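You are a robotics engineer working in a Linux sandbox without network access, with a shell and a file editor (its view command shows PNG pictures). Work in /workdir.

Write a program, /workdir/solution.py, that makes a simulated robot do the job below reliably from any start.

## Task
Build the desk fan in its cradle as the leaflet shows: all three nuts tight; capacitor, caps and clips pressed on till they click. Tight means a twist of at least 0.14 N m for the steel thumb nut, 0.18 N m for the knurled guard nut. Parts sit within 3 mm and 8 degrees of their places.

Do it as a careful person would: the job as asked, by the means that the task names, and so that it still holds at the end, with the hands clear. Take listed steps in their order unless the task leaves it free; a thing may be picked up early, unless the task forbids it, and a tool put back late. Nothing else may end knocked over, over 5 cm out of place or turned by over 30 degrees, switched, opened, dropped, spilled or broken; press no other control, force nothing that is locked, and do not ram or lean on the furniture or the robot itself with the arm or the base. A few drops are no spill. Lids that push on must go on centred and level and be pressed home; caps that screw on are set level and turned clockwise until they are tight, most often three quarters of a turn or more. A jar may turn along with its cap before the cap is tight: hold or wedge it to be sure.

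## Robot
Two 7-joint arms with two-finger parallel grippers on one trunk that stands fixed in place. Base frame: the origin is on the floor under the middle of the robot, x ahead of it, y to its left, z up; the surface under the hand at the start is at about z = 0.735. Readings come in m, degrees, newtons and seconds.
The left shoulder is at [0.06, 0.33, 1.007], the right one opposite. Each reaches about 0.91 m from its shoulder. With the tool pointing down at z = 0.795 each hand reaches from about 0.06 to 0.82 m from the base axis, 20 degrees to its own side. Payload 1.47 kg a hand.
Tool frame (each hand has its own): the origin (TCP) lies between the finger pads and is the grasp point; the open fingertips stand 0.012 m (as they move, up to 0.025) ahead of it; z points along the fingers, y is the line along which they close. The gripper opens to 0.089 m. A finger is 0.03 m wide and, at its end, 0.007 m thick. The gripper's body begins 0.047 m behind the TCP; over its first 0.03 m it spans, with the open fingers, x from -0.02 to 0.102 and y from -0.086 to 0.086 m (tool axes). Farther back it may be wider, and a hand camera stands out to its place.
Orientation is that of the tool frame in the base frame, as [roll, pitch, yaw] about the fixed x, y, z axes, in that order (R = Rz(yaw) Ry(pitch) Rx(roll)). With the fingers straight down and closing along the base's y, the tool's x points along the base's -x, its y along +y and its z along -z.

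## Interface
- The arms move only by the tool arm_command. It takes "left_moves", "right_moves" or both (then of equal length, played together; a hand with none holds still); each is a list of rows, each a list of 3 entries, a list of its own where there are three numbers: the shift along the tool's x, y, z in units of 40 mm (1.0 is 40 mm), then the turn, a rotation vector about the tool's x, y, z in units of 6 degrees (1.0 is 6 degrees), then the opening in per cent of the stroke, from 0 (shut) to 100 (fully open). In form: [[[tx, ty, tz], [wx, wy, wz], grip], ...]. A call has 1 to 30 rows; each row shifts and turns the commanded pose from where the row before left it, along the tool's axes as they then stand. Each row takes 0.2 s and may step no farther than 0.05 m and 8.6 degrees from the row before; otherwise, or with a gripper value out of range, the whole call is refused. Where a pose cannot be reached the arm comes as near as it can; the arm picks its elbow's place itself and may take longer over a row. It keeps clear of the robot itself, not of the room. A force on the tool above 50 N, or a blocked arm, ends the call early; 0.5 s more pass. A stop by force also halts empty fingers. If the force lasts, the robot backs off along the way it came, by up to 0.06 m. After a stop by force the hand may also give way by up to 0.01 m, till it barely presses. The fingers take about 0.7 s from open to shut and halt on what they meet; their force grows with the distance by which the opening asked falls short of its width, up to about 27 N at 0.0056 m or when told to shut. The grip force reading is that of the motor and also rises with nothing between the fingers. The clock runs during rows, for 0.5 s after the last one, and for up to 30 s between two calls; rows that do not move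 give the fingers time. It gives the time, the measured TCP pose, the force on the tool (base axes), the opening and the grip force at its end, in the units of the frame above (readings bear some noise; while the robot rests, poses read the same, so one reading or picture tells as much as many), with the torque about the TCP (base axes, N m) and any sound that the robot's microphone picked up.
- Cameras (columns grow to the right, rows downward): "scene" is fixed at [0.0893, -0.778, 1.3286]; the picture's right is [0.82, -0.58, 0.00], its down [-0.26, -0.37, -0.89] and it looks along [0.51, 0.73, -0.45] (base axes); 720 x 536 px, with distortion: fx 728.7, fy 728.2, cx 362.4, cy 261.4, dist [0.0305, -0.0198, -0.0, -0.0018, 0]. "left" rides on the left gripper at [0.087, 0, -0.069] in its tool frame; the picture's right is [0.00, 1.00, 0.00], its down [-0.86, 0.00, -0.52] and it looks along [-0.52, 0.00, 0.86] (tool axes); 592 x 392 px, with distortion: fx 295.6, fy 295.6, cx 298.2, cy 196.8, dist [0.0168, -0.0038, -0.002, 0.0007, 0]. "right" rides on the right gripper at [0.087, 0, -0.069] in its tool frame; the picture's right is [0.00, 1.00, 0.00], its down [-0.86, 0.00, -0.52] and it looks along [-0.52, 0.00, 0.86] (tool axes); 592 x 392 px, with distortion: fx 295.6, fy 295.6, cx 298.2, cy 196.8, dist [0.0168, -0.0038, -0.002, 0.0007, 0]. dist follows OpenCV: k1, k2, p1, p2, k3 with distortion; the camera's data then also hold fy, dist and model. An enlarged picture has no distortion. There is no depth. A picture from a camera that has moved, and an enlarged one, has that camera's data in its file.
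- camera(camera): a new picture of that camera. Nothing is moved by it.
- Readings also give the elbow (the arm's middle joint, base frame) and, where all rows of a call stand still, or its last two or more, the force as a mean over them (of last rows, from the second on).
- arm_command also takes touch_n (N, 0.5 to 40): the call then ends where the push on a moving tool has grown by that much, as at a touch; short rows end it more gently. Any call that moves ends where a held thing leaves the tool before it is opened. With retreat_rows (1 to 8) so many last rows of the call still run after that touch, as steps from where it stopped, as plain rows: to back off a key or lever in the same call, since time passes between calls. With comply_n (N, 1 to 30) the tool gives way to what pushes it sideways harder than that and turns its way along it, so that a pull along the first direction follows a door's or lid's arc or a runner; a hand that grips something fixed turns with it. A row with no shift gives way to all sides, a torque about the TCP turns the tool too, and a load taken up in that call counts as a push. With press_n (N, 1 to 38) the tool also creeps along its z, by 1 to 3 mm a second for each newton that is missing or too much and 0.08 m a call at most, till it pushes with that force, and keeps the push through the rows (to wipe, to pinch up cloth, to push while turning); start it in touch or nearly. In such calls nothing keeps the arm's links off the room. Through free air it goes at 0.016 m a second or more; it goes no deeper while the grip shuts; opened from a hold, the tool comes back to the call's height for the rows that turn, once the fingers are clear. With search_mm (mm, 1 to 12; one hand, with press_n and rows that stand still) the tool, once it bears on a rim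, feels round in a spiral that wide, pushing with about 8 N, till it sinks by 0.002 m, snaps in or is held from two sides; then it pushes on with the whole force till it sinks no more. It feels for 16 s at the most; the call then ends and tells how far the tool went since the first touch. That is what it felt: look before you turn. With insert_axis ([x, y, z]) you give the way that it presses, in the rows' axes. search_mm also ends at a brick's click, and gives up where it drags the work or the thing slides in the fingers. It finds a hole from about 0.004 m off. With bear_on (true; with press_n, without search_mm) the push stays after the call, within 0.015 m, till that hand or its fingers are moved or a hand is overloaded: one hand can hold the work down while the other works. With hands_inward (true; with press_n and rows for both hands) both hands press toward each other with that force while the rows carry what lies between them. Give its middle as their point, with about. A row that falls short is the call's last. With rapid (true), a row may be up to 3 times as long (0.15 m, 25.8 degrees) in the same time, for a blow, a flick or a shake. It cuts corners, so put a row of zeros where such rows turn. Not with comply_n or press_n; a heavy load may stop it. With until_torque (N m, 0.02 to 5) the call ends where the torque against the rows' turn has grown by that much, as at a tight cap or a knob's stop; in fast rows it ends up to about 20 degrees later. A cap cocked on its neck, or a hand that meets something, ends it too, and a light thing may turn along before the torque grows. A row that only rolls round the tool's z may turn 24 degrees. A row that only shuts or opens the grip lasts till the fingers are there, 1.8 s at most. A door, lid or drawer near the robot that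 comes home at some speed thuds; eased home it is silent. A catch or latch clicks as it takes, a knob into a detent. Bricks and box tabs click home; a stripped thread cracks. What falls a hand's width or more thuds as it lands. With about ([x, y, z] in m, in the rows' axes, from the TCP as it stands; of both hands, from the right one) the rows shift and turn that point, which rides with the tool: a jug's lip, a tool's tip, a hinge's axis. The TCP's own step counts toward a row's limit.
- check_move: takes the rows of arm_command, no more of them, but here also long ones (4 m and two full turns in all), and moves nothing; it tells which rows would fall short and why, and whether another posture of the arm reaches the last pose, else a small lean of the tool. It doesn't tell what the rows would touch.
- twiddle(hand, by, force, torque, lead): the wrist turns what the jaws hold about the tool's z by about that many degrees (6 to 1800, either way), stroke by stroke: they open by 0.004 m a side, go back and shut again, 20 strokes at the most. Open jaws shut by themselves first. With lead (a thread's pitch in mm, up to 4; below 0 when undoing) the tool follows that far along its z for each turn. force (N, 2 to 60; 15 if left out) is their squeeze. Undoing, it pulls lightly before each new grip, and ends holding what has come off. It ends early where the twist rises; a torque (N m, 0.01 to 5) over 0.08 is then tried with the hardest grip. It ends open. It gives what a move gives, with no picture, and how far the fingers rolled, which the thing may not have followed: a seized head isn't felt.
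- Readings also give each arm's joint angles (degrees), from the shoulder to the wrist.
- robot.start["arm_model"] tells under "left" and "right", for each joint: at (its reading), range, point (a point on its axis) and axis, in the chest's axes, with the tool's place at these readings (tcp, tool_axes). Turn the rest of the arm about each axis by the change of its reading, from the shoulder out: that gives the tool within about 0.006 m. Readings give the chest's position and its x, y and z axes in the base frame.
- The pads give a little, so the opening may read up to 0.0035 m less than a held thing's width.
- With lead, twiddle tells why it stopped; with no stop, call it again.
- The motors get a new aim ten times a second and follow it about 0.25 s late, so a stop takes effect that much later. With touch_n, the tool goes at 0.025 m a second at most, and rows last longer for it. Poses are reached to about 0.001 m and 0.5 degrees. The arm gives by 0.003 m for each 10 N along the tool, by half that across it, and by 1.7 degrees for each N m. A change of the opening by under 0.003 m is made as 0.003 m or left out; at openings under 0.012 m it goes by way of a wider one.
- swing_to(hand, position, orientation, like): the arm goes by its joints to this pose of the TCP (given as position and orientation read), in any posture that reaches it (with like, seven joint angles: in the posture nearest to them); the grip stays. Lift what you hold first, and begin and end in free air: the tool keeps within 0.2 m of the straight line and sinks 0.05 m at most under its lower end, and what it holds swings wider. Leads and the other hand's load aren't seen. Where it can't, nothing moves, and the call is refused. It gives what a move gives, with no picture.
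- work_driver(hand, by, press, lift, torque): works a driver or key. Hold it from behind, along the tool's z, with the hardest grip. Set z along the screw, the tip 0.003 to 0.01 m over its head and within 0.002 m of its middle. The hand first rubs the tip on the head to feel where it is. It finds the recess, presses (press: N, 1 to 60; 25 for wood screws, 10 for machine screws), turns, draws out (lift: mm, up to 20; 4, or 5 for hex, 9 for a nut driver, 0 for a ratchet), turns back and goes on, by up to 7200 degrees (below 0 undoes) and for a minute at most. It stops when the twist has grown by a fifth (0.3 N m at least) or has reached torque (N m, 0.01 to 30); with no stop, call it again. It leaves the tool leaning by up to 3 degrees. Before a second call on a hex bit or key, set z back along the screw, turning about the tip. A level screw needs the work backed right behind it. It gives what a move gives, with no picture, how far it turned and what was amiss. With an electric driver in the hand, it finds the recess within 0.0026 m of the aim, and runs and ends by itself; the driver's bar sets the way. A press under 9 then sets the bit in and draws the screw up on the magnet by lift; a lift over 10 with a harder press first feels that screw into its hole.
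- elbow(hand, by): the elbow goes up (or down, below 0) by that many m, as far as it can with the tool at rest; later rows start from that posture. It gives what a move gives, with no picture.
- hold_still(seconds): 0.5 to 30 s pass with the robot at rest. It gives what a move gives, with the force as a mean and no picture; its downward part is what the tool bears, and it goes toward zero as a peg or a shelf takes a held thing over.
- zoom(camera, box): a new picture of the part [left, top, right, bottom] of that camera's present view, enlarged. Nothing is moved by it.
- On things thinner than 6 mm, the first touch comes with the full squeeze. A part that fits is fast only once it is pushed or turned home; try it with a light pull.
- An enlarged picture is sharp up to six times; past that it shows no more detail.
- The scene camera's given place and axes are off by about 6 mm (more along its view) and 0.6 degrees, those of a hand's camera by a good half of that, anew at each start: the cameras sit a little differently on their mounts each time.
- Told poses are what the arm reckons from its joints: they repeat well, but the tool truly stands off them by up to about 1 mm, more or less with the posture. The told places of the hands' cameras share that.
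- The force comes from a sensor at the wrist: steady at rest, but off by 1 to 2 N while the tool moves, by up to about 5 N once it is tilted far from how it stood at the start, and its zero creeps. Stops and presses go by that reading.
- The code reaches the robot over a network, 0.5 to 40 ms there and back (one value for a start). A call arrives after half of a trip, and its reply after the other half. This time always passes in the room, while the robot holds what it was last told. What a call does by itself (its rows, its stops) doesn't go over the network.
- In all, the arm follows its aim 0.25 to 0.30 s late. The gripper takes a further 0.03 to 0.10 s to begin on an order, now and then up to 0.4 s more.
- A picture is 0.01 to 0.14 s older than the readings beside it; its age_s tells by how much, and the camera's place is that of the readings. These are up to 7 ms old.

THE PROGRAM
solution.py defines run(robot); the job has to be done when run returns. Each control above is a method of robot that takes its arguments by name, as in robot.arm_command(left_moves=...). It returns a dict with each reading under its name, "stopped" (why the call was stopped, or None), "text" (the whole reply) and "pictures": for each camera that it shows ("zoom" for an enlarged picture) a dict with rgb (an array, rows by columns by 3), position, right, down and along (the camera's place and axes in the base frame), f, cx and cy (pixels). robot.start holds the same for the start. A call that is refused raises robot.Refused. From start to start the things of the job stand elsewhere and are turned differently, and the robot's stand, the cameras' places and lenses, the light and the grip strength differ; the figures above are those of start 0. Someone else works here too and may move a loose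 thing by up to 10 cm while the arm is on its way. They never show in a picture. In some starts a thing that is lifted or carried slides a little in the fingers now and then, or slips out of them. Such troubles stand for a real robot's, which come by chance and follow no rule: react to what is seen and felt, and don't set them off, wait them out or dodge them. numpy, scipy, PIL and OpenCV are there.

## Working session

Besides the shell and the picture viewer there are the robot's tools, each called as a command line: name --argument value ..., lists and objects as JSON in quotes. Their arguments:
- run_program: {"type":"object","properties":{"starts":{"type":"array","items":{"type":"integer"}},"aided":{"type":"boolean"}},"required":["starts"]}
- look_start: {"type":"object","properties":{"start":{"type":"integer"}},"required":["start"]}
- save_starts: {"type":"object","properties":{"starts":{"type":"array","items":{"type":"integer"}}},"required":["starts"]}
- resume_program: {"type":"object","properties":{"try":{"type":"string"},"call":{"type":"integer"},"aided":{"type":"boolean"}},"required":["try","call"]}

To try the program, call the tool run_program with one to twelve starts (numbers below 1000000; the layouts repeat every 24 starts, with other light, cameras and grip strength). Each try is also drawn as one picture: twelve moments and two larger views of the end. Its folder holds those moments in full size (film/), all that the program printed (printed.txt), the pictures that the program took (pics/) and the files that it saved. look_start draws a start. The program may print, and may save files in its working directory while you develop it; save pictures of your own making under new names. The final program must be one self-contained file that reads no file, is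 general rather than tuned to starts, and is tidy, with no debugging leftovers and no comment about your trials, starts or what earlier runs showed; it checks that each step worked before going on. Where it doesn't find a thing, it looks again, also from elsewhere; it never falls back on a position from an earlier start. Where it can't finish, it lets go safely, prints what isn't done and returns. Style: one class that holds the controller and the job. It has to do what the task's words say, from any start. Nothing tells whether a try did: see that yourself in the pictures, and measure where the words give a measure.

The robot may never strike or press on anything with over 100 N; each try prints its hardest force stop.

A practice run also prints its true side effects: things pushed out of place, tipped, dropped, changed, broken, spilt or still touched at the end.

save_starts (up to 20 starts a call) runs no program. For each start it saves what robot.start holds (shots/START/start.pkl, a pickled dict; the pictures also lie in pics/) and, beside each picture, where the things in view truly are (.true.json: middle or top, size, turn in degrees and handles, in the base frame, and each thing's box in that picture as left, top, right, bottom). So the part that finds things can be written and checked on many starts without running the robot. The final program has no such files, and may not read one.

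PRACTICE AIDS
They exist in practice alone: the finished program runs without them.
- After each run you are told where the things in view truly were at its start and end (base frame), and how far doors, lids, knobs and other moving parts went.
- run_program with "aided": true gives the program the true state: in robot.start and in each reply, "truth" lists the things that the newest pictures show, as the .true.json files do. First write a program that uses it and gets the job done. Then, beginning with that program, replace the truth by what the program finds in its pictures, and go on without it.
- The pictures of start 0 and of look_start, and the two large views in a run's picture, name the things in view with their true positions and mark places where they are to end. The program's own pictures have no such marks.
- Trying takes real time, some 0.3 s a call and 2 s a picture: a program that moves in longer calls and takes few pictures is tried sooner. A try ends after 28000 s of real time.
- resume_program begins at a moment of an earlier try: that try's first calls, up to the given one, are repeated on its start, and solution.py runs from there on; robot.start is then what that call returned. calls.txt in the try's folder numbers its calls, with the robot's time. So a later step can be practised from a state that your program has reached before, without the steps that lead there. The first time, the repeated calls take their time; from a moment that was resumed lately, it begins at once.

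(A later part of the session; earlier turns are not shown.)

run_program --starts '[72,82,83,84,85,86,87,88]'

```text
start 72: the program ran to its end; ended at 1269 s after 678 calls; force stops 0; side effects: none; picture: runs/037_start72/film.png
truly, at the start (base frame, m): bronze bush middle [0.345, 0.213, 0.741], turned 150.0 degrees; oil wick ring middle [0.541, -0.021, 0.739], turned 175.0 degrees; motor stator middle [0.409, -0.156, 0.753], turned 39.0 degrees; motor rotor middle [0.702, 0.096, 0.795], turned -148.0 degrees; thrust collar middle [0.762, 0.054, 0.74], turned 48.0 degrees; spacer sleeve middle [0.52, 0.049, 0.741], turned -14.0 degrees; spacer sleeve middle [0.558, -0.291, 0.741], turned 50.0 degrees; motor end bell middle [0.644, -0.093, 0.754], turned 175.0 degrees; rear fan guard middle [0.76, 0.298, 0.757], turned -90.0 degrees; fan propeller middle [0.585, 0.335, 0.744], turned -90.0 degrees; front fan guard middle [0.75, -0.229, 0.754], turned 0.0 degrees; steel thumb nut middle [0.605, 0.149, 0.741], turned -62.0 degrees; steel thumb nut middle [0.784, 0.004, 0.741], turned 4.0 degrees; motor capacitor middle [0.709, 0.004, 0.743], turned -63.0 degrees; knurled guard nut middle [0.547, 0.234, 0.74], turned -88.0 degrees; spinner cap middle [0.52, 0.131, 0.742], turned -53.0 degrees
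truly, at the end (base frame, m): bronze bush middle [0.64, 0.043, 0.762], turned 136.0 degrees; oil wick ring middle [0.641, 0.043, 0.76], turned 68.0 degrees; motor stator middle [0.641, 0.043, 0.785], turned 90.0 degrees; motor rotor middle [0.64, 0.043, 0.817], turned -162.0 degrees; thrust collar middle [0.64, 0.042, 0.8], turned 43.0 degrees; spacer sleeve middle [0.64, 0.091, 0.801], turned -55.0 degrees; motor end bell middle [0.64, 0.042, 0.826], turned -90.0 degrees; rear fan guard middle [0.64, 0.043, 0.853], turned -90.0 degrees; fan propeller middle [0.64, 0.033, 0.857], turned -90.0 degrees; front fan guard middle [0.641, 0.043, 0.88], turned 90.0 degrees; steel thumb nut middle [0.64, 0.091, 0.818], turned -135.0 degrees; motor capacitor middle [0.59, 0.043, 0.763], turned -90.0 degrees; knurled guard nut middle [0.64, 0.042, 0.839], turned -115.0 degrees; spinner cap middle [0.64, 0.043, 0.874], turned 158.0 degrees; rim clip middle [0.64, 0.139, 0.872], turned 111.0 degrees; rim clip middle [0.64, -0.053, 0.872], turned -169.0 degrees
Setback: the guard clip is not between the fingers.
The fan is built.

start 82: the program ran to its end; ended at 1870 s after 987 calls; force stops 0; side effects: none; picture: runs/037_start82/film.png
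truly, at the start (base frame, m): bronze bush middle [0.429, -0.201, 0.741], turned 100.0 degrees; oil wick ring middle [0.546, -0.046, 0.739], turned -104.0 degrees; motor stator middle [0.575, -0.172, 0.753], turned 0.0 degrees; motor rotor middle [0.488, 0.033, 0.752], turned 89.0 degrees; thrust collar middle [0.473, -0.024, 0.74], turned 172.0 degrees; spacer sleeve middle [0.405, 0.113, 0.741], turned -98.0 degrees; spacer sleeve middle [0.609, -0.115, 0.741], turned 28.0 degrees; motor end bell middle [0.589, -0.281, 0.754], turned 2.0 degrees; rear fan guard middle [0.714, 0.245, 0.757], turned -89.0 degrees; fan propeller middle [0.547, 0.29, 0.744], turned 90.0 degrees; front fan guard middle [0.778, -0.302, 0.754], turned 5.0 degrees; steel thumb nut middle [0.558, -0.411, 0.741], turned 74.0 degrees; steel thumb nut middle [0.415, -0.243, 0.741], turned 134.0 degrees; motor capacitor middle [0.594, 0.098, 0.743], turned 41.0 degrees; knurled guard nut middle [0.709, 0.013, 0.74], turned -33.0 degrees; spinner cap middle [0.795, 0.035, 0.742], turned 63.0 degrees
truly, at the end (base frame, m): bronze bush middle [0.64, -0.007, 0.762], turned 119.0 degrees; oil wick ring middle [0.639, -0.007, 0.76], turned -72.0 degrees; motor stator middle [0.64, -0.007, 0.785], turned 90.0 degrees; motor rotor middle [0.64, -0.007, 0.817], turned -60.0 degrees; thrust collar middle [0.64, -0.007, 0.8], turned 179.0 degrees; spacer sleeve middle [0.64, 0.041, 0.801], turned -142.0 degrees; spacer sleeve middle [0.639, -0.055, 0.801], turned 80.0 degrees; motor end bell middle [0.64, -0.007, 0.826], turned 91.0 degrees; rear fan guard middle [0.64, -0.007, 0.853], turned -90.0 degrees; fan propeller middle [0.648, -0.002, 0.857], turned 31.0 degrees; front fan guard middle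 [0.641, -0.007, 0.88], turned 90.0 degrees; steel thumb nut middle [0.64, -0.055, 0.818], turned -175.0 degrees; steel thumb nut middle [0.64, 0.041, 0.818], turned 154.0 degrees; motor capacitor middle [0.59, -0.007, 0.763], turned -90.0 degrees; knurled guard nut middle [0.64, -0.007, 0.839], turned -74.0 degrees; spinner cap middle [0.64, -0.007, 0.874], turned 94.0 degrees
Setback: the capacitor did not stay as it was set down.
Setback: the badge cap has slipped out of the fingers.
Setback: the badge cap is not between the fingers.
The fan is built.

start 83: the program ran to its end; ended at 1627 s after 781 calls; force stops 0; side effects: none; picture: runs/037_start83/film.png
truly, at the start (base frame, m): bronze bush middle [0.496, -0.291, 0.741], turned 4.0 degrees; oil wick ring middle [0.587, -0.219, 0.739], turned -166.0 degrees; motor stator middle [0.481, -0.374, 0.753], turned -148.0 degrees; motor rotor middle [0.639, -0.214, 0.752], turned -178.0 degrees; thrust collar middle [0.485, -0.167, 0.74], turned 90.0 degrees; spacer sleeve middle [0.655, -0.244, 0.741], turned 110.0 degrees; spacer sleeve middle [0.444, -0.207, 0.741], turned 167.0 degrees; motor end bell middle [0.423, 0.011, 0.754], turned -127.0 degrees; rear fan guard middle [0.751, 0.283, 0.757], turned 12.0 degrees; fan propeller middle [0.51, 0.233, 0.744], turned -161.0 degrees; front fan guard middle [0.673, -0.359, 0.754], turned -2.0 degrees; steel thumb nut middle [0.519, -0.234, 0.741], turned 72.0 degrees; steel thumb nut middle [0.448, -0.086, 0.741], turned 96.0 degrees; motor capacitor middle [0.351, -0.215, 0.743], turned -126.0 degrees; knurled guard nut middle [0.631, 0.033, 0.74], turned -161.0 degrees; spinner cap middle [0.684, -0.042, 0.742], turned 128.0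 degrees
truly, at the end (base frame, m): bronze bush middle [0.589, -0.057, 0.765], turned 48.0 degrees; oil wick ring middle [0.587, -0.219, 0.739], turned -166.0 degrees; motor stator middle [0.481, -0.374, 0.753], turned -148.0 degrees; motor rotor middle [0.37, 0.14, 0.752], turned -89.0 degrees; thrust collar middle [0.485, -0.167, 0.74], turned 90.0 degrees; spacer sleeve middle [0.655, -0.244, 0.741], turned 110.0 degrees; spacer sleeve middle [0.444, -0.207, 0.741], turned 167.0 degrees; motor end bell middle [0.423, 0.011, 0.754], turned -127.0 degrees; rear fan guard middle [0.751, 0.283, 0.757], turned 12.0 degrees; fan propeller middle [0.531, 0.249, 0.744], turned 90.0 degrees; front fan guard middle [0.673, -0.359, 0.754], turned -2.0 degrees; steel thumb nut middle [0.519, -0.234, 0.741], turned 72.0 degrees; steel thumb nut middle [0.448, -0.086, 0.741], turned 96.0 degrees; motor capacitor middle [0.363, -0.139, 0.748], turned 94.0 degrees; knurled guard nut middle [0.372, 0.24, 0.74], turned -87.0 degrees; spinner cap middle [0.37, -0.238, 0.742], turned 113.0 degrees
Setback: the capacitor is not where it was.
Setback: the capacitor did not stay as it was set down.
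Setback: the bronze bush is not seen on its seat.
Setback: there is no way to take the bronze bush to its seat.
Setback: there is no way to take the bronze bush to its seat.
Setback: there is no way to take the bronze bush to its seat.
Setback: there is no way to take the bronze bush to its seat.
Setback: there is no way to take the bronze bush to its seat.
Stopped: the bronze bush could not be fitted. Not fitted: bronze bush, oil wick ring, stator, rotor, thrust collar, spacer sleeve, spacer sleeve, end bell, thumb nut, thumb nut, capacitor, rear guard, guard nut, propeller, spinner cap, front guard, guard clip, guard clip, badge cap

start 84: the program ran to its end; ended at 1393 s after 750 calls; force stops 0; side effects: none; picture: runs/037_start84/film.png
truly, at the start (base frame, m): bronze bush middle [0.53, 0.002, 0.741], turned -83.0 degrees; oil wick ring middle [0.758, -0.216, 0.739], turned -49.0 degrees; motor stator middle [0.378, -0.254, 0.753], turned 161.0 degrees; motor rotor middle [0.77, -0.131, 0.752], turned 96.0 degrees; thrust collar middle [0.447, 0.025, 0.74], turned 79.0 degrees; spacer sleeve middle [0.44, -0.147, 0.741], turned 56.0 degrees; spacer sleeve middle [0.528, -0.049, 0.741], turned -99.0 degrees; motor end bell middle [0.513, -0.404, 0.754], turned -100.0 degrees; rear fan guard middle [0.76, 0.148, 0.757], turned -90.0 degrees; fan propeller middle [0.437, 0.169, 0.744], turned 68.0 degrees; front fan guard middle [0.742, -0.397, 0.754], turned 3.0 degrees; steel thumb nut middle [0.629, -0.223, 0.741], turned -13.0 degrees; steel thumb nut middle [0.523, -0.169, 0.741], turned 86.0 degrees; motor capacitor middle [0.731, -0.063, 0.743], turned -139.0 degrees; knurled guard nut middle [0.566, 0.166, 0.74], turned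 123.0 degrees; spinner cap middle [0.592, 0.074, 0.742], turned -142.0 degrees
truly, at the end (base frame, m): bronze bush middle [0.64, -0.107, 0.762], turned -82.0 degrees; oil wick ring middle [0.639, -0.107, 0.76], turned 10.0 degrees; motor stator middle [0.64, -0.107, 0.785], turned 90.0 degrees; thrust collar middle [0.64, -0.107, 0.8], turned 12.0 degrees; spacer sleeve middle [0.64, -0.155, 0.801], turned 85.0 degrees; spacer sleeve middle [0.64, -0.059, 0.801], turned -54.0 degrees; motor end bell middle [0.64, -0.107, 0.826], turned -90.0 degrees; rear fan guard middle [0.641, -0.107, 0.853], turned -90.0 degrees; fan propeller middle [0.648, -0.102, 0.857], turned 30.0 degrees; front fan guard middle [0.641, -0.106, 0.88], turned 90.0 degrees; steel thumb nut middle [0.64, -0.155, 0.818], turned -2.0 degrees; steel thumb nut middle [0.64, -0.059, 0.818], turned 118.0 degrees; motor capacitor middle [0.59, -0.107, 0.763], turned -90.0 degrees; knurled guard nut middle [0.64, -0.107, 0.839], turned 81.0 degrees; spinner cap middle [0.639, -0.107, 0.874], turned -158.0 degrees; rim clip middle [0.64, -0.203, 0.872], turned -88.0 degrees
Setback: the oil wick ring is not where it was.
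Setback: the thrust collar is not between the fingers.
Setback: the guard clip would not go home.
The fan is built.

start 85: the program ran to its end; ended at 1621 s after 838 calls; force stops 0; side effects: none; picture: runs/037_start85/film.png
truly, at the start (base frame, m): bronze bush middle [0.653, -0.085, 0.741], turned -31.0 degrees; oil wick ring middle [0.736, -0.1, 0.739], turned -122.0 degrees; motor stator middle [0.465, -0.019, 0.753], turned 171.0 degrees; motor rotor middle [0.455, -0.169, 0.795], turned 13.0 degrees; thrust collar middle [0.388, 0.145, 0.74], turned 75.0 degrees; spacer sleeve middle [0.683, -0.021, 0.741], turned 150.0 degrees; spacer sleeve middle [0.576, 0.128, 0.741], turned 45.0 degrees; motor end bell middle [0.521, -0.322, 0.754], turned -7.0 degrees; rear fan guard middle [0.71, 0.198, 0.757], turned -90.0 degrees; fan propeller middle [0.53, 0.237, 0.744], turned 12.0 degrees; front fan guard middle [0.7, -0.329, 0.754], turned 0.0 degrees; steel thumb nut middle [0.322, -0.218, 0.741], turned 170.0 degrees; steel thumb nut middle [0.603, -0.177, 0.741], turned -41.0 degrees; motor capacitor middle [0.683, 0.049, 0.743], turned 59.0 degrees; knurled guard nut middle [0.521, 0.095, 0.74], turned -171.0 degrees; spinner cap middle [0.622, 0.052, 0.742], turned 159.0 degrees
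truly, at the end (base frame, m): bronze bush middle [0.59, -0.057, 0.762], turned 9.0 degrees; oil wick ring middle [0.59, -0.056, 0.76], turned -139.0 degrees; motor stator middle [0.589, -0.057, 0.785], turned 90.0 degrees; motor rotor middle [0.59, -0.057, 0.817], turned 25.0 degrees; thrust collar middle [0.59, -0.058, 0.8], turned 72.0 degrees; spacer sleeve middle [0.589, -0.105, 0.801], turned 174.0 degrees; spacer sleeve middle [0.591, -0.009, 0.801], turned -11.0 degrees; motor end bell middle [0.59, -0.057, 0.826], turned 90.0 degrees; rear fan guard middle [0.591, -0.058, 0.853], turned -90.0 degrees; fan propeller middle [0.598, -0.052, 0.857], turned 30.0 degrees; front fan guard middle [0.591, -0.057, 0.88], turned 90.0 degrees; steel thumb nut middle [0.59, -0.105, 0.818], turned 178.0 degrees; steel thumb nut middle [0.59, -0.009, 0.818], turned -41.0 degrees; motor capacitor middle [0.54, -0.057, 0.763], turned -90.0 degrees; knurled guard nut middle [0.59, -0.057, 0.839], turned 158.0 degrees; spinner cap middle [0.59, -0.057, 0.874], turned 170.0 degrees
Setback: the front guard has slipped out of the fingers.
Setback: the badge cap has slipped out of the fingers.
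Setback: the badge cap has slipped out of the fingers.
Setback: the badge cap has slipped out of the fingers.
The fan is built.

start 86: the program ran to its end; ended at 1727 s after 894 calls; force stops 0; side effects: none; picture: runs/037_start86/film.png
truly, at the start (base frame, m): bronze bush middle [0.473, 0.111, 0.741], turned 34.0 degrees; oil wick ring middle [0.349, 0.056, 0.739], turned -56.0 degrees; motor stator middle [0.445, -0.053, 0.753], turned 5.0 degrees; motor rotor middle [0.657, 0.071, 0.795], turned -10.0 degrees; thrust collar middle [0.67, 0.013, 0.74], turned -93.0 degrees; spacer sleeve middle [0.772, -0.008, 0.741], turned 44.0 degrees; spacer sleeve middle [0.445, -0.363, 0.741], turned -76.0 degrees; motor end bell middle [0.419, -0.244, 0.754], turned -75.0 degrees; rear fan guard middle [0.71, 0.248, 0.757], turned -90.0 degrees; fan propeller middle [0.515, 0.292, 0.744], turned -46.0 degrees; front fan guard middle [0.649, -0.282, 0.754], turned -16.0 degrees; steel thumb nut middle [0.48, -0.387, 0.741], turned -100.0 degrees; steel thumb nut middle [0.308, -0.066, 0.741], turned 138.0 degrees; motor capacitor middle [0.528, 0.137, 0.743], turned -32.0 degrees; knurled guard nut middle [0.742, 0.052, 0.74], turned 159.0 degrees; spinner cap middle [0.61, -0.106, 0.742], turned 61.0 degrees
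truly, at the end (base frame, m): bronze bush middle [0.59, -0.007, 0.762], turned 34.0 degrees; oil wick ring middle [0.59, -0.008, 0.76], turned -56.0 degrees; motor stator middle [0.591, -0.007, 0.785], turned 90.0 degrees; motor rotor middle [0.59, -0.007, 0.817], turned -10.0 degrees; thrust collar middle [0.589, -0.007, 0.8], turned -89.0 degrees; spacer sleeve middle [0.59, 0.041, 0.801], turned 40.0 degrees; motor end bell middle [0.59, -0.007, 0.826], turned -90.0 degrees; rear fan guard middle [0.59, -0.008, 0.853], turned -90.0 degrees; fan propeller middle [0.59, -0.017, 0.857], turned -89.0 degrees; front fan guard middle [0.59, -0.007, 0.88], turned 90.0 degrees; steel thumb nut middle [0.59, 0.041, 0.818], turned 126.0 degrees; motor capacitor middle [0.54, -0.007, 0.763], turned -89.0 degrees; knurled guard nut middle [0.59, -0.007, 0.839], turned -166.0 degrees; spinner cap middle [0.59, -0.007, 0.874], turned 107.0 degrees; rim clip middle [0.59, 0.088, 0.872], turned 23.0 degrees; rim clip middle [0.589, -0.104, 0.872], turned 138.0 degrees
Setback: the capacitor has slipped out of the fingers.
Setback: the guard clip has slipped out of the fingers.
The fan is built.

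start 87: the program ran to its end; ended at 1250 s after 680 calls; force stops 0; side effects: none; picture: runs/037_start87/film.png
truly, at the start (base frame, m): bronze bush middle [0.525, 0.079, 0.741], turned 110.0 degrees; oil wick ring middle [0.726, 0.142, 0.739], turned 109.0 degrees; motor stator middle [0.566, -0.023, 0.753], turned -37.0 degrees; motor rotor middle [0.765, -0.027, 0.795], turned -98.0 degrees; thrust collar middle [0.478, 0.202, 0.74], turned 144.0 degrees; spacer sleeve middle [0.532, 0.132, 0.741], turned 114.0 degrees; spacer sleeve middle [0.543, 0.244, 0.741], turned -121.0 degrees; motor end bell middle [0.365, -0.226, 0.754], turned 138.0 degrees; rear fan guard middle [0.76, 0.348, 0.757], turned -90.0 degrees; fan propeller middle [0.489, 0.359, 0.744], turned -78.0 degrees; front fan guard middle [0.777, -0.203, 0.754], turned -1.0 degrees; steel thumb nut middle [0.442, -0.102, 0.741], turned -78.0 degrees; steel thumb nut middle [0.501, -0.231, 0.741], turned -136.0 degrees; motor capacitor middle [0.679, -0.003, 0.743], turned -72.0 degrees; knurled guard nut middle [0.382, 0.098, 0.74], turned -134.0 degrees; spinner cap middle [0.613, 0.188, 0.742], turned 119.0 degrees
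truly, at the end (base frame, m): bronze bush middle [0.64, 0.093, 0.762], turned 108.0 degrees; oil wick ring middle [0.641, 0.093, 0.76], turned 81.0 degrees; motor stator middle [0.64, 0.093, 0.785], turned 90.0 degrees; motor rotor middle [0.64, 0.093, 0.817], turned -82.0 degrees; thrust collar middle [0.64, 0.093, 0.8], turned 146.0 degrees; spacer sleeve middle [0.64, 0.044, 0.801], turned 83.0 degrees; spacer sleeve middle [0.64, 0.141, 0.801], turned -169.0 degrees; motor end bell middle [0.64, 0.092, 0.826], turned -90.0 degrees; rear fan guard middle [0.641, 0.093, 0.853], turned -90.0 degrees; fan propeller middle [0.64, 0.083, 0.857], turned -90.0 degrees; front fan guard middle [0.642, 0.094, 0.88], turned 90.0 degrees; steel thumb nut middle [0.64, 0.141, 0.818], turned -121.0 degrees; motor capacitor middle [0.59, 0.093, 0.763], turned -90.0 degrees; knurled guard nut middle [0.64, 0.092, 0.839], turned -128.0 degrees; spinner cap middle [0.64, 0.093, 0.874], turned 178.0 degrees; rim clip middle [0.641, 0.189, 0.872], turned 173.0 degrees
Setback: the capacitor did not stay as it was set down.
The fan is built.

start 88: the program ran to its end; ended at 1319 s after 723 calls; force stops 0; side effects: none; picture: runs/037_start88/film.png
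truly, at the start (base frame, m): bronze bush middle [0.429, 0.033, 0.741], turned -164.0 degrees; oil wick ring middle [0.473, 0.167, 0.739], turned -84.0 degrees; motor stator middle [0.516, -0.243, 0.753], turned 94.0 degrees; motor rotor middle [0.565, -0.135, 0.795], turned 178.0 degrees; thrust collar middle [0.531, 0.09, 0.74], turned 79.0 degrees; spacer sleeve middle [0.584, 0.263, 0.741], turned 136.0 degrees; spacer sleeve middle [0.462, 0.007, 0.741], turned -45.0 degrees; motor end bell middle [0.628, -0.015, 0.754], turned 149.0 degrees; rear fan guard middle [0.773, 0.47, 0.757], turned 95.0 degrees; fan propeller middle [0.569, 0.377, 0.744], turned -59.0 degrees; front fan guard middle [0.771, -0.211, 0.754], turned -3.0 degrees; steel thumb nut middle [0.519, -0.087, 0.741], turned 97.0 degrees; steel thumb nut middle [0.534, -0.012, 0.741], turned 178.0 degrees; motor capacitor middle [0.781, 0.3, 0.743], turned 160.0 degrees; knurled guard nut middle [0.745, 0.044, 0.74], turned 10.0 degrees; spinner cap middle [0.497, 0.257, 0.742], turned -82.0 degrees
truly, at the end (base frame, m): bronze bush middle [0.64, 0.093, 0.762], turned -148.0 degrees; oil wick ring middle [0.64, 0.092, 0.76], turned -114.0 degrees; motor stator middle [0.64, 0.093, 0.785], turned 90.0 degrees; motor rotor middle [0.64, 0.093, 0.817], turned -167.0 degrees; thrust collar middle [0.64, 0.093, 0.8], turned 75.0 degrees; spacer sleeve middle [0.64, 0.141, 0.801], turned 62.0 degrees; spacer sleeve middle [0.64, 0.045, 0.801], turned -60.0 degrees; motor end bell middle [0.641, 0.093, 0.826], turned 90.0 degrees; rear fan guard middle [0.641, 0.093, 0.853], turned 90.0 degrees; fan propeller middle [0.641, 0.083, 0.857], turned -90.0 degrees; front fan guard middle [0.641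, 0.094, 0.88], turned 90.0 degrees; steel thumb nut middle [0.64, 0.045, 0.818], turned 56.0 degrees; steel thumb nut middle [0.64, 0.141, 0.818], turned 124.0 degrees; motor capacitor middle [0.59, 0.093, 0.763], turned 90.0 degrees; knurled guard nut middle [0.641, 0.093, 0.839], turned -2.0 degrees; spinner cap middle [0.64, 0.093, 0.874], turned -97.0 degrees
Setback: the capacitor is not where it was.
The fan is built.
```

```bash
cd /workdir; grep -h reconcile runs/037_start*/log.txt | cut -c1-200; grep -n "STEP 0" runs/037_start83/log.txt; awk '/take bronze bush/{f=1} f' runs/037_start83/log.txt | head -70 | cut -c1-230
```

```text
  reconcile 0s left 4 [0.3 1.1 0.3] [1.8 0.  1.2] res [0.2 0.1 0.2 0.1]
  reconcile 0s right 2 [0.5 0.  0.8] [0.4 0.2 0.2] res [0. 0.]
  reconcile 0s left 4 [0.8 0.3 0.4] [0.  0.1 0.3] res [0.3 0.2 0.1 0.1]
  reconcile 0s right 4 [ 0.  -0.5  0.9] [0.4 0.1 0.2] res [0.2 0.3 0.3 0.3]
  reconcile 0s left 4 [-0.2  0.9  0.4] [0.2 0.  0.4] res [0.2 0.2 0.2 0.2]
  reconcile 0s right 7 [0.6 0.1 1. ] [-0.5 -0.   1.2] res [0.2 0.3 0.2 0.1 0.2 0.1 0.2]
  reconcile 0s left 2 [-0.6 -0.8  0.4] [ 0.1 -0.1  0.1] res [0. 0.]
  reconcile 0s right 6 [-0.7  0.4  0.9] [0.1 0.  0.2] res [0.2 0.2 0.1 0.2 0.3 0.3]
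  reconcile 0s left 4 [0.7 0.1 0.4] [ 0.1 -0.1  0.3] res [0.2 0.3 0.3 0.2]
  reconcile 0s right 7 [ 0.3 -0.6  0.9] [ 0.  -0.1  0.3] res [0.1 0.1 0.2 0.2 0.2 0.1 0.2]
  reconcile 0s left 6 [0.4 0.6 0.9] [-0.1  0.   0.9] res [0.3 0.3 0.2 0.1 0.2 0.2]
  reconcile 0s right 6 [ 0.6 -0.4  0.9] [ 0.  -0.1  0.4] res [0.4 0.2 0.2 0.3 0.1 0. ]
  reconcile 0s left 6 [-0.4  0.8  0.6] [0.1 0.  0.5] res [0.3 0.1 0.2 0.3 0.1 0.3]
  reconcile 0s right 2 [0.8 0.4 0.8] [0.3 0.1 0.2] res [0.1 0.1]
  reconcile 0s left 6 [ 0.4 -0.3 -0. ] [ 0.2 -0.2  0.1] res [0.3 0.2 0.1 0.2 0.3 0.3]
  reconcile 0s right 2 [-0.5 -0.3  0.4] [ 0.3 -0.1  0.2] res [0.1 0.1]
69:STEP 0 bronze bush clock 176.20 real 343
 take bronze bush [ 496.8 -290.4  741. ] ('right', 4.6, 0, 0, 7.3, 'open', 24, 'az', 0, 30)
    #261 arm_c r 8  t 580.60 [ 495.8 -290.7  821.2] F [-0.4, 0.0, 0.4] T -0.02 az 0 j3 -8 w 43.50 0.10  
  fit36 take bronze bush sup 0.59 col 1.00 d [-1.1  0.4 -0. ] [0. 0. 0.] at [-234.1   94.3   -0.1] slant 0.00
    #263 arm_c r 4 {'touch_n': 10} t 582.70 [ 494.  -290.1  784.1] F [-0.2, 0.2, 0.4] T -0.01 az 0 j3 -8 w 23.50 0.00  
    #264 arm_c r 4 {'touch_n': 6} t 584.10 [ 494.9 -290.6  767. ] F [-0.4, 0.3, 0.4] T -0.01 az 0 j3 -7 w 23.50 0.10  
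  fit37 take bronze bush sup 0.56 col 1.00 d [-0.3  0.2 -0. ] [0. 0. 0.] at [-233.9   94.6   -0.1] slant 0.00
    #266 arm_c r 1  t 585.20 [ 495.  -290.6  767. ] F [-0.4, 0.3, 0.6] T -0.01 az 0 j3 -7 w 13.90 27.60  
    #267 arm_c r 4  t 586.50 [ 494.9 -290.5  787.4] F [-0.1, 0.1, 0.1] T -0.01 az 0 j3 -8 w 13.90 28.20  
  fit38 weigh_up bronze bush sup 0.55 col 1.00 d [-0.3  0.5 -0.1] [ 0.   0.2 -0. ] at [-234.2   94.7   20.2] slant 0.23
    #269 arm_c r 16  t 590.30 [589.5 -55.  868.4] F [-0.2, 0.1, 0.6] T -0.01 az 30 j3 4 w 13.90 28.20  
    #270 arm_c r 4 {'touch_n': 10} t 593.20 [589.7 -55.6 810.3] F [-0.2, 0.3, 0.4] T -0.01 az 30 j3 4 w 13.90 28.10  
  fit39 weigh_up bronze bush sup 0.53 col 1.00 d [-0. -0.  0.] [-0.1  0.2  0. ] at [ 0.1 -0.2 43.1] slant 0.34
  fit40 sight cradle sup 0.46 col 1.00 d [ 0.1  0.  -0.4] [0.  0.  0.2] at [ 0.  -0.1 -0.4] slant 0.00
    #273 arm_c r 1  t 594.10 [589.8 -55.8 806.9] F [-0.2, 0.0, 0.5] T -0.01 az 30 j3 4 w 13.90 28.00  
    #274 arm_c r 4 {'touch_n': 5} t 595.50 [589.8 -55.5 799.9] F [-0.1, -0.3, 0.4] T -0.01 az 30 j3 4 w 13.90 28.00  
    #275 arm_c r 4 {'touch_n': 6} t 596.70 [589.9 -55.4 794.6] F [0.1, 0.2, 0.7] T -0.01 az 30 j3 4 w 13.90 27.90 stopped in row 3 (right hand): TOUCH 
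    #276 arm_c r 2 {'press_n': 8, 'search_mm': 3} t 613.50 [586.3 -57.1 787.5] F [-0.9, -0.8, 1.9] T 0.00 az 30 j3 3 w 13.60 27.90 stopped in row 2 (right hand): SANK {'the right tool went since the first touch': [-0.0037, -0.0016
  insert 29s height 20.62
    #277 arm_c r 1  t 614.40 [586.3 -57.1 787.4] F [-0.3, 0.0, 0.2] T -0.01 az 30 j3 3 w 24.10 0.20  
    #278 arm_c r 5  t 615.90 [587.6 -54.9 837.4] F [-0.1, 0.1, 0.3] T -0.01 az 30 j3 4 w 24.10 0.10  
  fit41 fit_part bronze bush sup 0.21 col 1.00 d [ 0.1  0.1 -1. ] [-0.2  0.1  0. ] at [ 0.1 -0.1 20.5] slant 0.27
PRINT Setback: the bronze bush is not seen on its seat.
    #280 arm_c r 5  t 617.60 [588.8 -53.5 887.2] F [-0.2, 0.0, 0.1] T -0.02 az 30 j3 4 w 24.10 0.10  
    #281 arm_c r 25  t 623.60 [528.6 -50.  885.2] F [-0.4, 0.1, 0.5] T -0.02 az 177 j3 28 w 88.70 0.10  
    #283 arm_c r 2  t 624.60 [528.8 -47.8 925. ] F [-0.3, 0.1, 0.0] T -0.01 az 177 j3 29 w 88.70 0.00  
    #284 swing r 0  t 625.90 [526.4 -53.2 925. ] F [-0.8, 0.4, 0.2] T -0.03 az 177 j3 2 w 88.70 0.10  
    #285 arm_c r 15  t 629.40 [575.5   4.7 885.4] F [-0.3, -0.1, 0.5] T -0.02 az 102 j3 -8 w 88.70 0.10  
    #287 arm_c r 15  t 633.00 [643.7 -27.1 884.4] F [0.0, 0.1, 0.1] T 0.00 az 27 j3 -16 w 88.70 0.10  
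    #289 arm_c r 2  t 634.00 [635.1 -31.8 924.2] F [-0.3, 0.2, -0.1] T 0.01 az 28 j3 -16 w 88.70 0.20  
    #290 swing r 0  t 635.10 [635.1 -32.1 924.5] F [-0.4, 0.2, 0.1] T 0.01 az 28 j3 0 w 88.70 0.10  
    #291 arm_c r 15  t 638.60 [ 631.1 -101.9  884.7] F [-0.2, 0.5, 0.0] T 0.01 az -48 j3 -11 w 88.70 0.00  
    #293 arm_c r 15  t 642.20 [ 555.  -108.5  885.2] F [-0.5, 0.2, 0.2] T -0.02 az -123 j3 -23 w 88.70 0.00  
  hunt7 bronze bush 5 6s 0.31 [-0. -0. 26.] s2; 0.21 [ 64. -35.  22.] s90; 0.18 [64. 19. 23.] s90
    #295 arm_c r 2  t 652.50 [ 554.8 -108.4  925. ] F [-0.6, 0.4, -0.2] T -0.03 az -123 j3 -24 w 88.70 0.10  
    #296 swing r 0  t 653.80 [ 554.9 -108.8  925. ] F [-0.8, 0.2, 0.0] T -0.04 az -123 j3 -1 w 88.70 0.00  
    #297 arm_c r 3  t 654.90 [ 555.5 -108.3  910.7] F [-0.9, 0.2, 0.4] T -0.02 az -123 j3 -1 w 88.70 0.20  
    #298 arm_c r 1 {'touch_n': 10} t 656.00 [ 555.2 -108.8  897.1] F [-0.5, 0.4, 0.3] T -0.02 az -123 j3 -1 w 88.70 0.00  
    #300 arm_c r 15  t 659.60 [ 631.2 -102.   897.4] F [-0.4, 0.3, 0.1] T 0.00 az -48 j3 9 w 88.70 0.20  
    #302 arm_c r 15  t 663.20 [644.5 -27.4 897.4] F [-0.2, 0.2, 0.1] T 0.00 az 28 j3 18 w 88.70 0.00  
    #304 arm_c r 2  t 664.20 [632.7 -33.8 937.7] F [-0.1, 0.2, -0.2] T 0.00 az 28 j3 18 w 88.70 0.10  
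    #305 swing r 0  t 665.30 [632.8 -34.1 937.3] F [-0.4, -0.5, -0.3] T -0.02 az 27 j3 1 w 88.70 0.10  
    #306 arm_c r 15  t 668.90 [575.7   4.9 897.4] F [-0.2, -0.2, 0.3] T -0.02 az 102 j3 13 w 88.70 0.10  
    #308 arm_c r 15  t 672.40 [526.7 -53.5 897.5] F [-0.1, 0.2, 0.2] T -0.02 az 177 j3 26 w 88.70 0.00  
  hunt8 bronze bush 5 4s 0.25 [ 1. -0. 26.] s3; 0.14 [-31.  15.  23.] s90; 0.11 [-35.   4.  23.] s90
  hunt9 bronze bush 5 2s 0.26 [-0.  1. 31.] s31
    #310 arm_c r 2  t 679.50 [526.9 -53.6 937.6] F [-0.5, 0.2, 0.1] T -0.04 az 177 j3 27 w 88.70 0.10  
    #311 swing r 0  t 680.80 [527.  -53.3 937.3] F [-0.8, 0.5, 0.0] T -0.04 az 177 j3 2 w 88.70 0.00  
    #312 arm_c r 22  t 685.70 [ 152.8 -100.6  876.6] F [-0.5, 0.6, 0.1] T -0.03 az -150 j3 16 w 88.70 0.10  
    #314 arm_c r 2  t 686.70 [ 152.5 -100.5  917.2] F [-0.4, 0.3, 0.3] T -0.03 az -150 j3 14 w 88.70 0.20  
    #315 swing r 0  t 687.80 [152.9 -99.7 916.8] F [-0.7, 0.5, 0.4] T -0.03 az -150 j3 0 w 88.70 0.00  
    #316 arm_c r 15  t 691.30 [162.1 -25.1 877.1] F [-0.3, 0.2, 0.6] T -0.03 az 136 j3 21 w 88.70 0.10  
    #318 arm_c r 2  t 692.30 [161.7 -24.4 916.8] F [-0.4, 0.3, 0.2] T -0.04 az 136 j3 20 w 88.70 0.10  
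    #319 swing r 0  t 693.40 [161.6 -24.4 916.7] F [-0.3, 0.0, 0.3] T -0.02 az 136 j3 2 w 88.70 0.20  
    #320 arm_c r 15  t 697.00 [237.8 -14.1 876.8] F [-0.1, 0.2, 0.0] T -0.01 az 60 j3 2 w 88.70 0.00  
    #322 arm_c r 15  t 700.60 [267.3 -83.9 877.2] F [-0.2, 0.4, 0.0] T 0.00 az -14 j3 -1 w 88.70 0.00  
    #324 arm_c r 15  t 704.20 [ 207.1 -131.   877. ] F [-0.6, 0.5, -0.1] T -0.02 az -90 j3 14 w 88.70 0.00  
  hunt10 bronze bush 5 2s 0.00 [-37. 378.   2.] s60
  hunt11 bronze bush 5 1s 0.04 [-42. 373.   7.] s90; 0.04 [-29. 365.   7.] s90
    #326 arm_c r 22  t 712.70 [592.5 -47.  893.6] F [-0.9, 0.3, 0.1] T -0.04 az -119 j3 7 w 88.70 0.10  
    #328 arm_c r 15  t 716.30 [668.2 -36.1 893.6] F [-0.6, 0.0, 0.0] T -0.01 az -44 j3 18 w 88.70 0.10  
    #330 arm_c r 2  t 717.30 [662.5 -37.8 933.4] F [-0.4, 0.4, -0.3] T 0.02 az -44 j3 18 w 88.70 0.00  
    #331 swing r 0  t 718.40 [662.3 -37.  933.5] F [-0.6, 0.7, -0.1] T -0.01 az -44 j3 0 w 88.70 0.00  
    #332 arm_c r 15  t 722.00 [636.9  16.3 905.4] F [-0.5, 0.6, 0.4] T -0.04 az 31 j3 11 w 88.70 0.00  
    #334 arm_c r 15  t 725.50 [605.8  67.9 893.7] F [0.0, 0.4, 0.0] T -0.03 az 106 j3 19 w 88.70 0.10  
    #336 arm_c r 2  t 726.50 [601.2  64.3 932.3] F [-0.1, 0.1, 0.1] T -0.03 az 106 j3 20 w 88.70 0.10  
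    #337 swing r 0  t 727.80 [601.2  64.7 933.2] F [-0.4, 0.2, 0.2] T -0.02 az 106 j3 2 w 88.70 0.10  
    #338 arm_c r 15  t 731.40 [561.4   6.7 893.8] F [-0.4, 0.4, 0.4] T -0.03 az -179 j3 16 w 88.70 0.00  
  hunt12 bronze bush 5 4s 0.15 [ 64. -40.  23.] s90; -0.04 [ 61. -45.  12.] s20
  hunt13 bronze bush 5 1s 0.15 [ 64. -40.  23.] s90; -0.11 [ 62. -43.  11.] s24
    #340 arm_c r 30  t 743.60 [ 398.6 -520.3 1059.2] F [-0.8, 1.0, -0.1] T -0.03 az 0 j3 -9 w 88.70 0.10  
```

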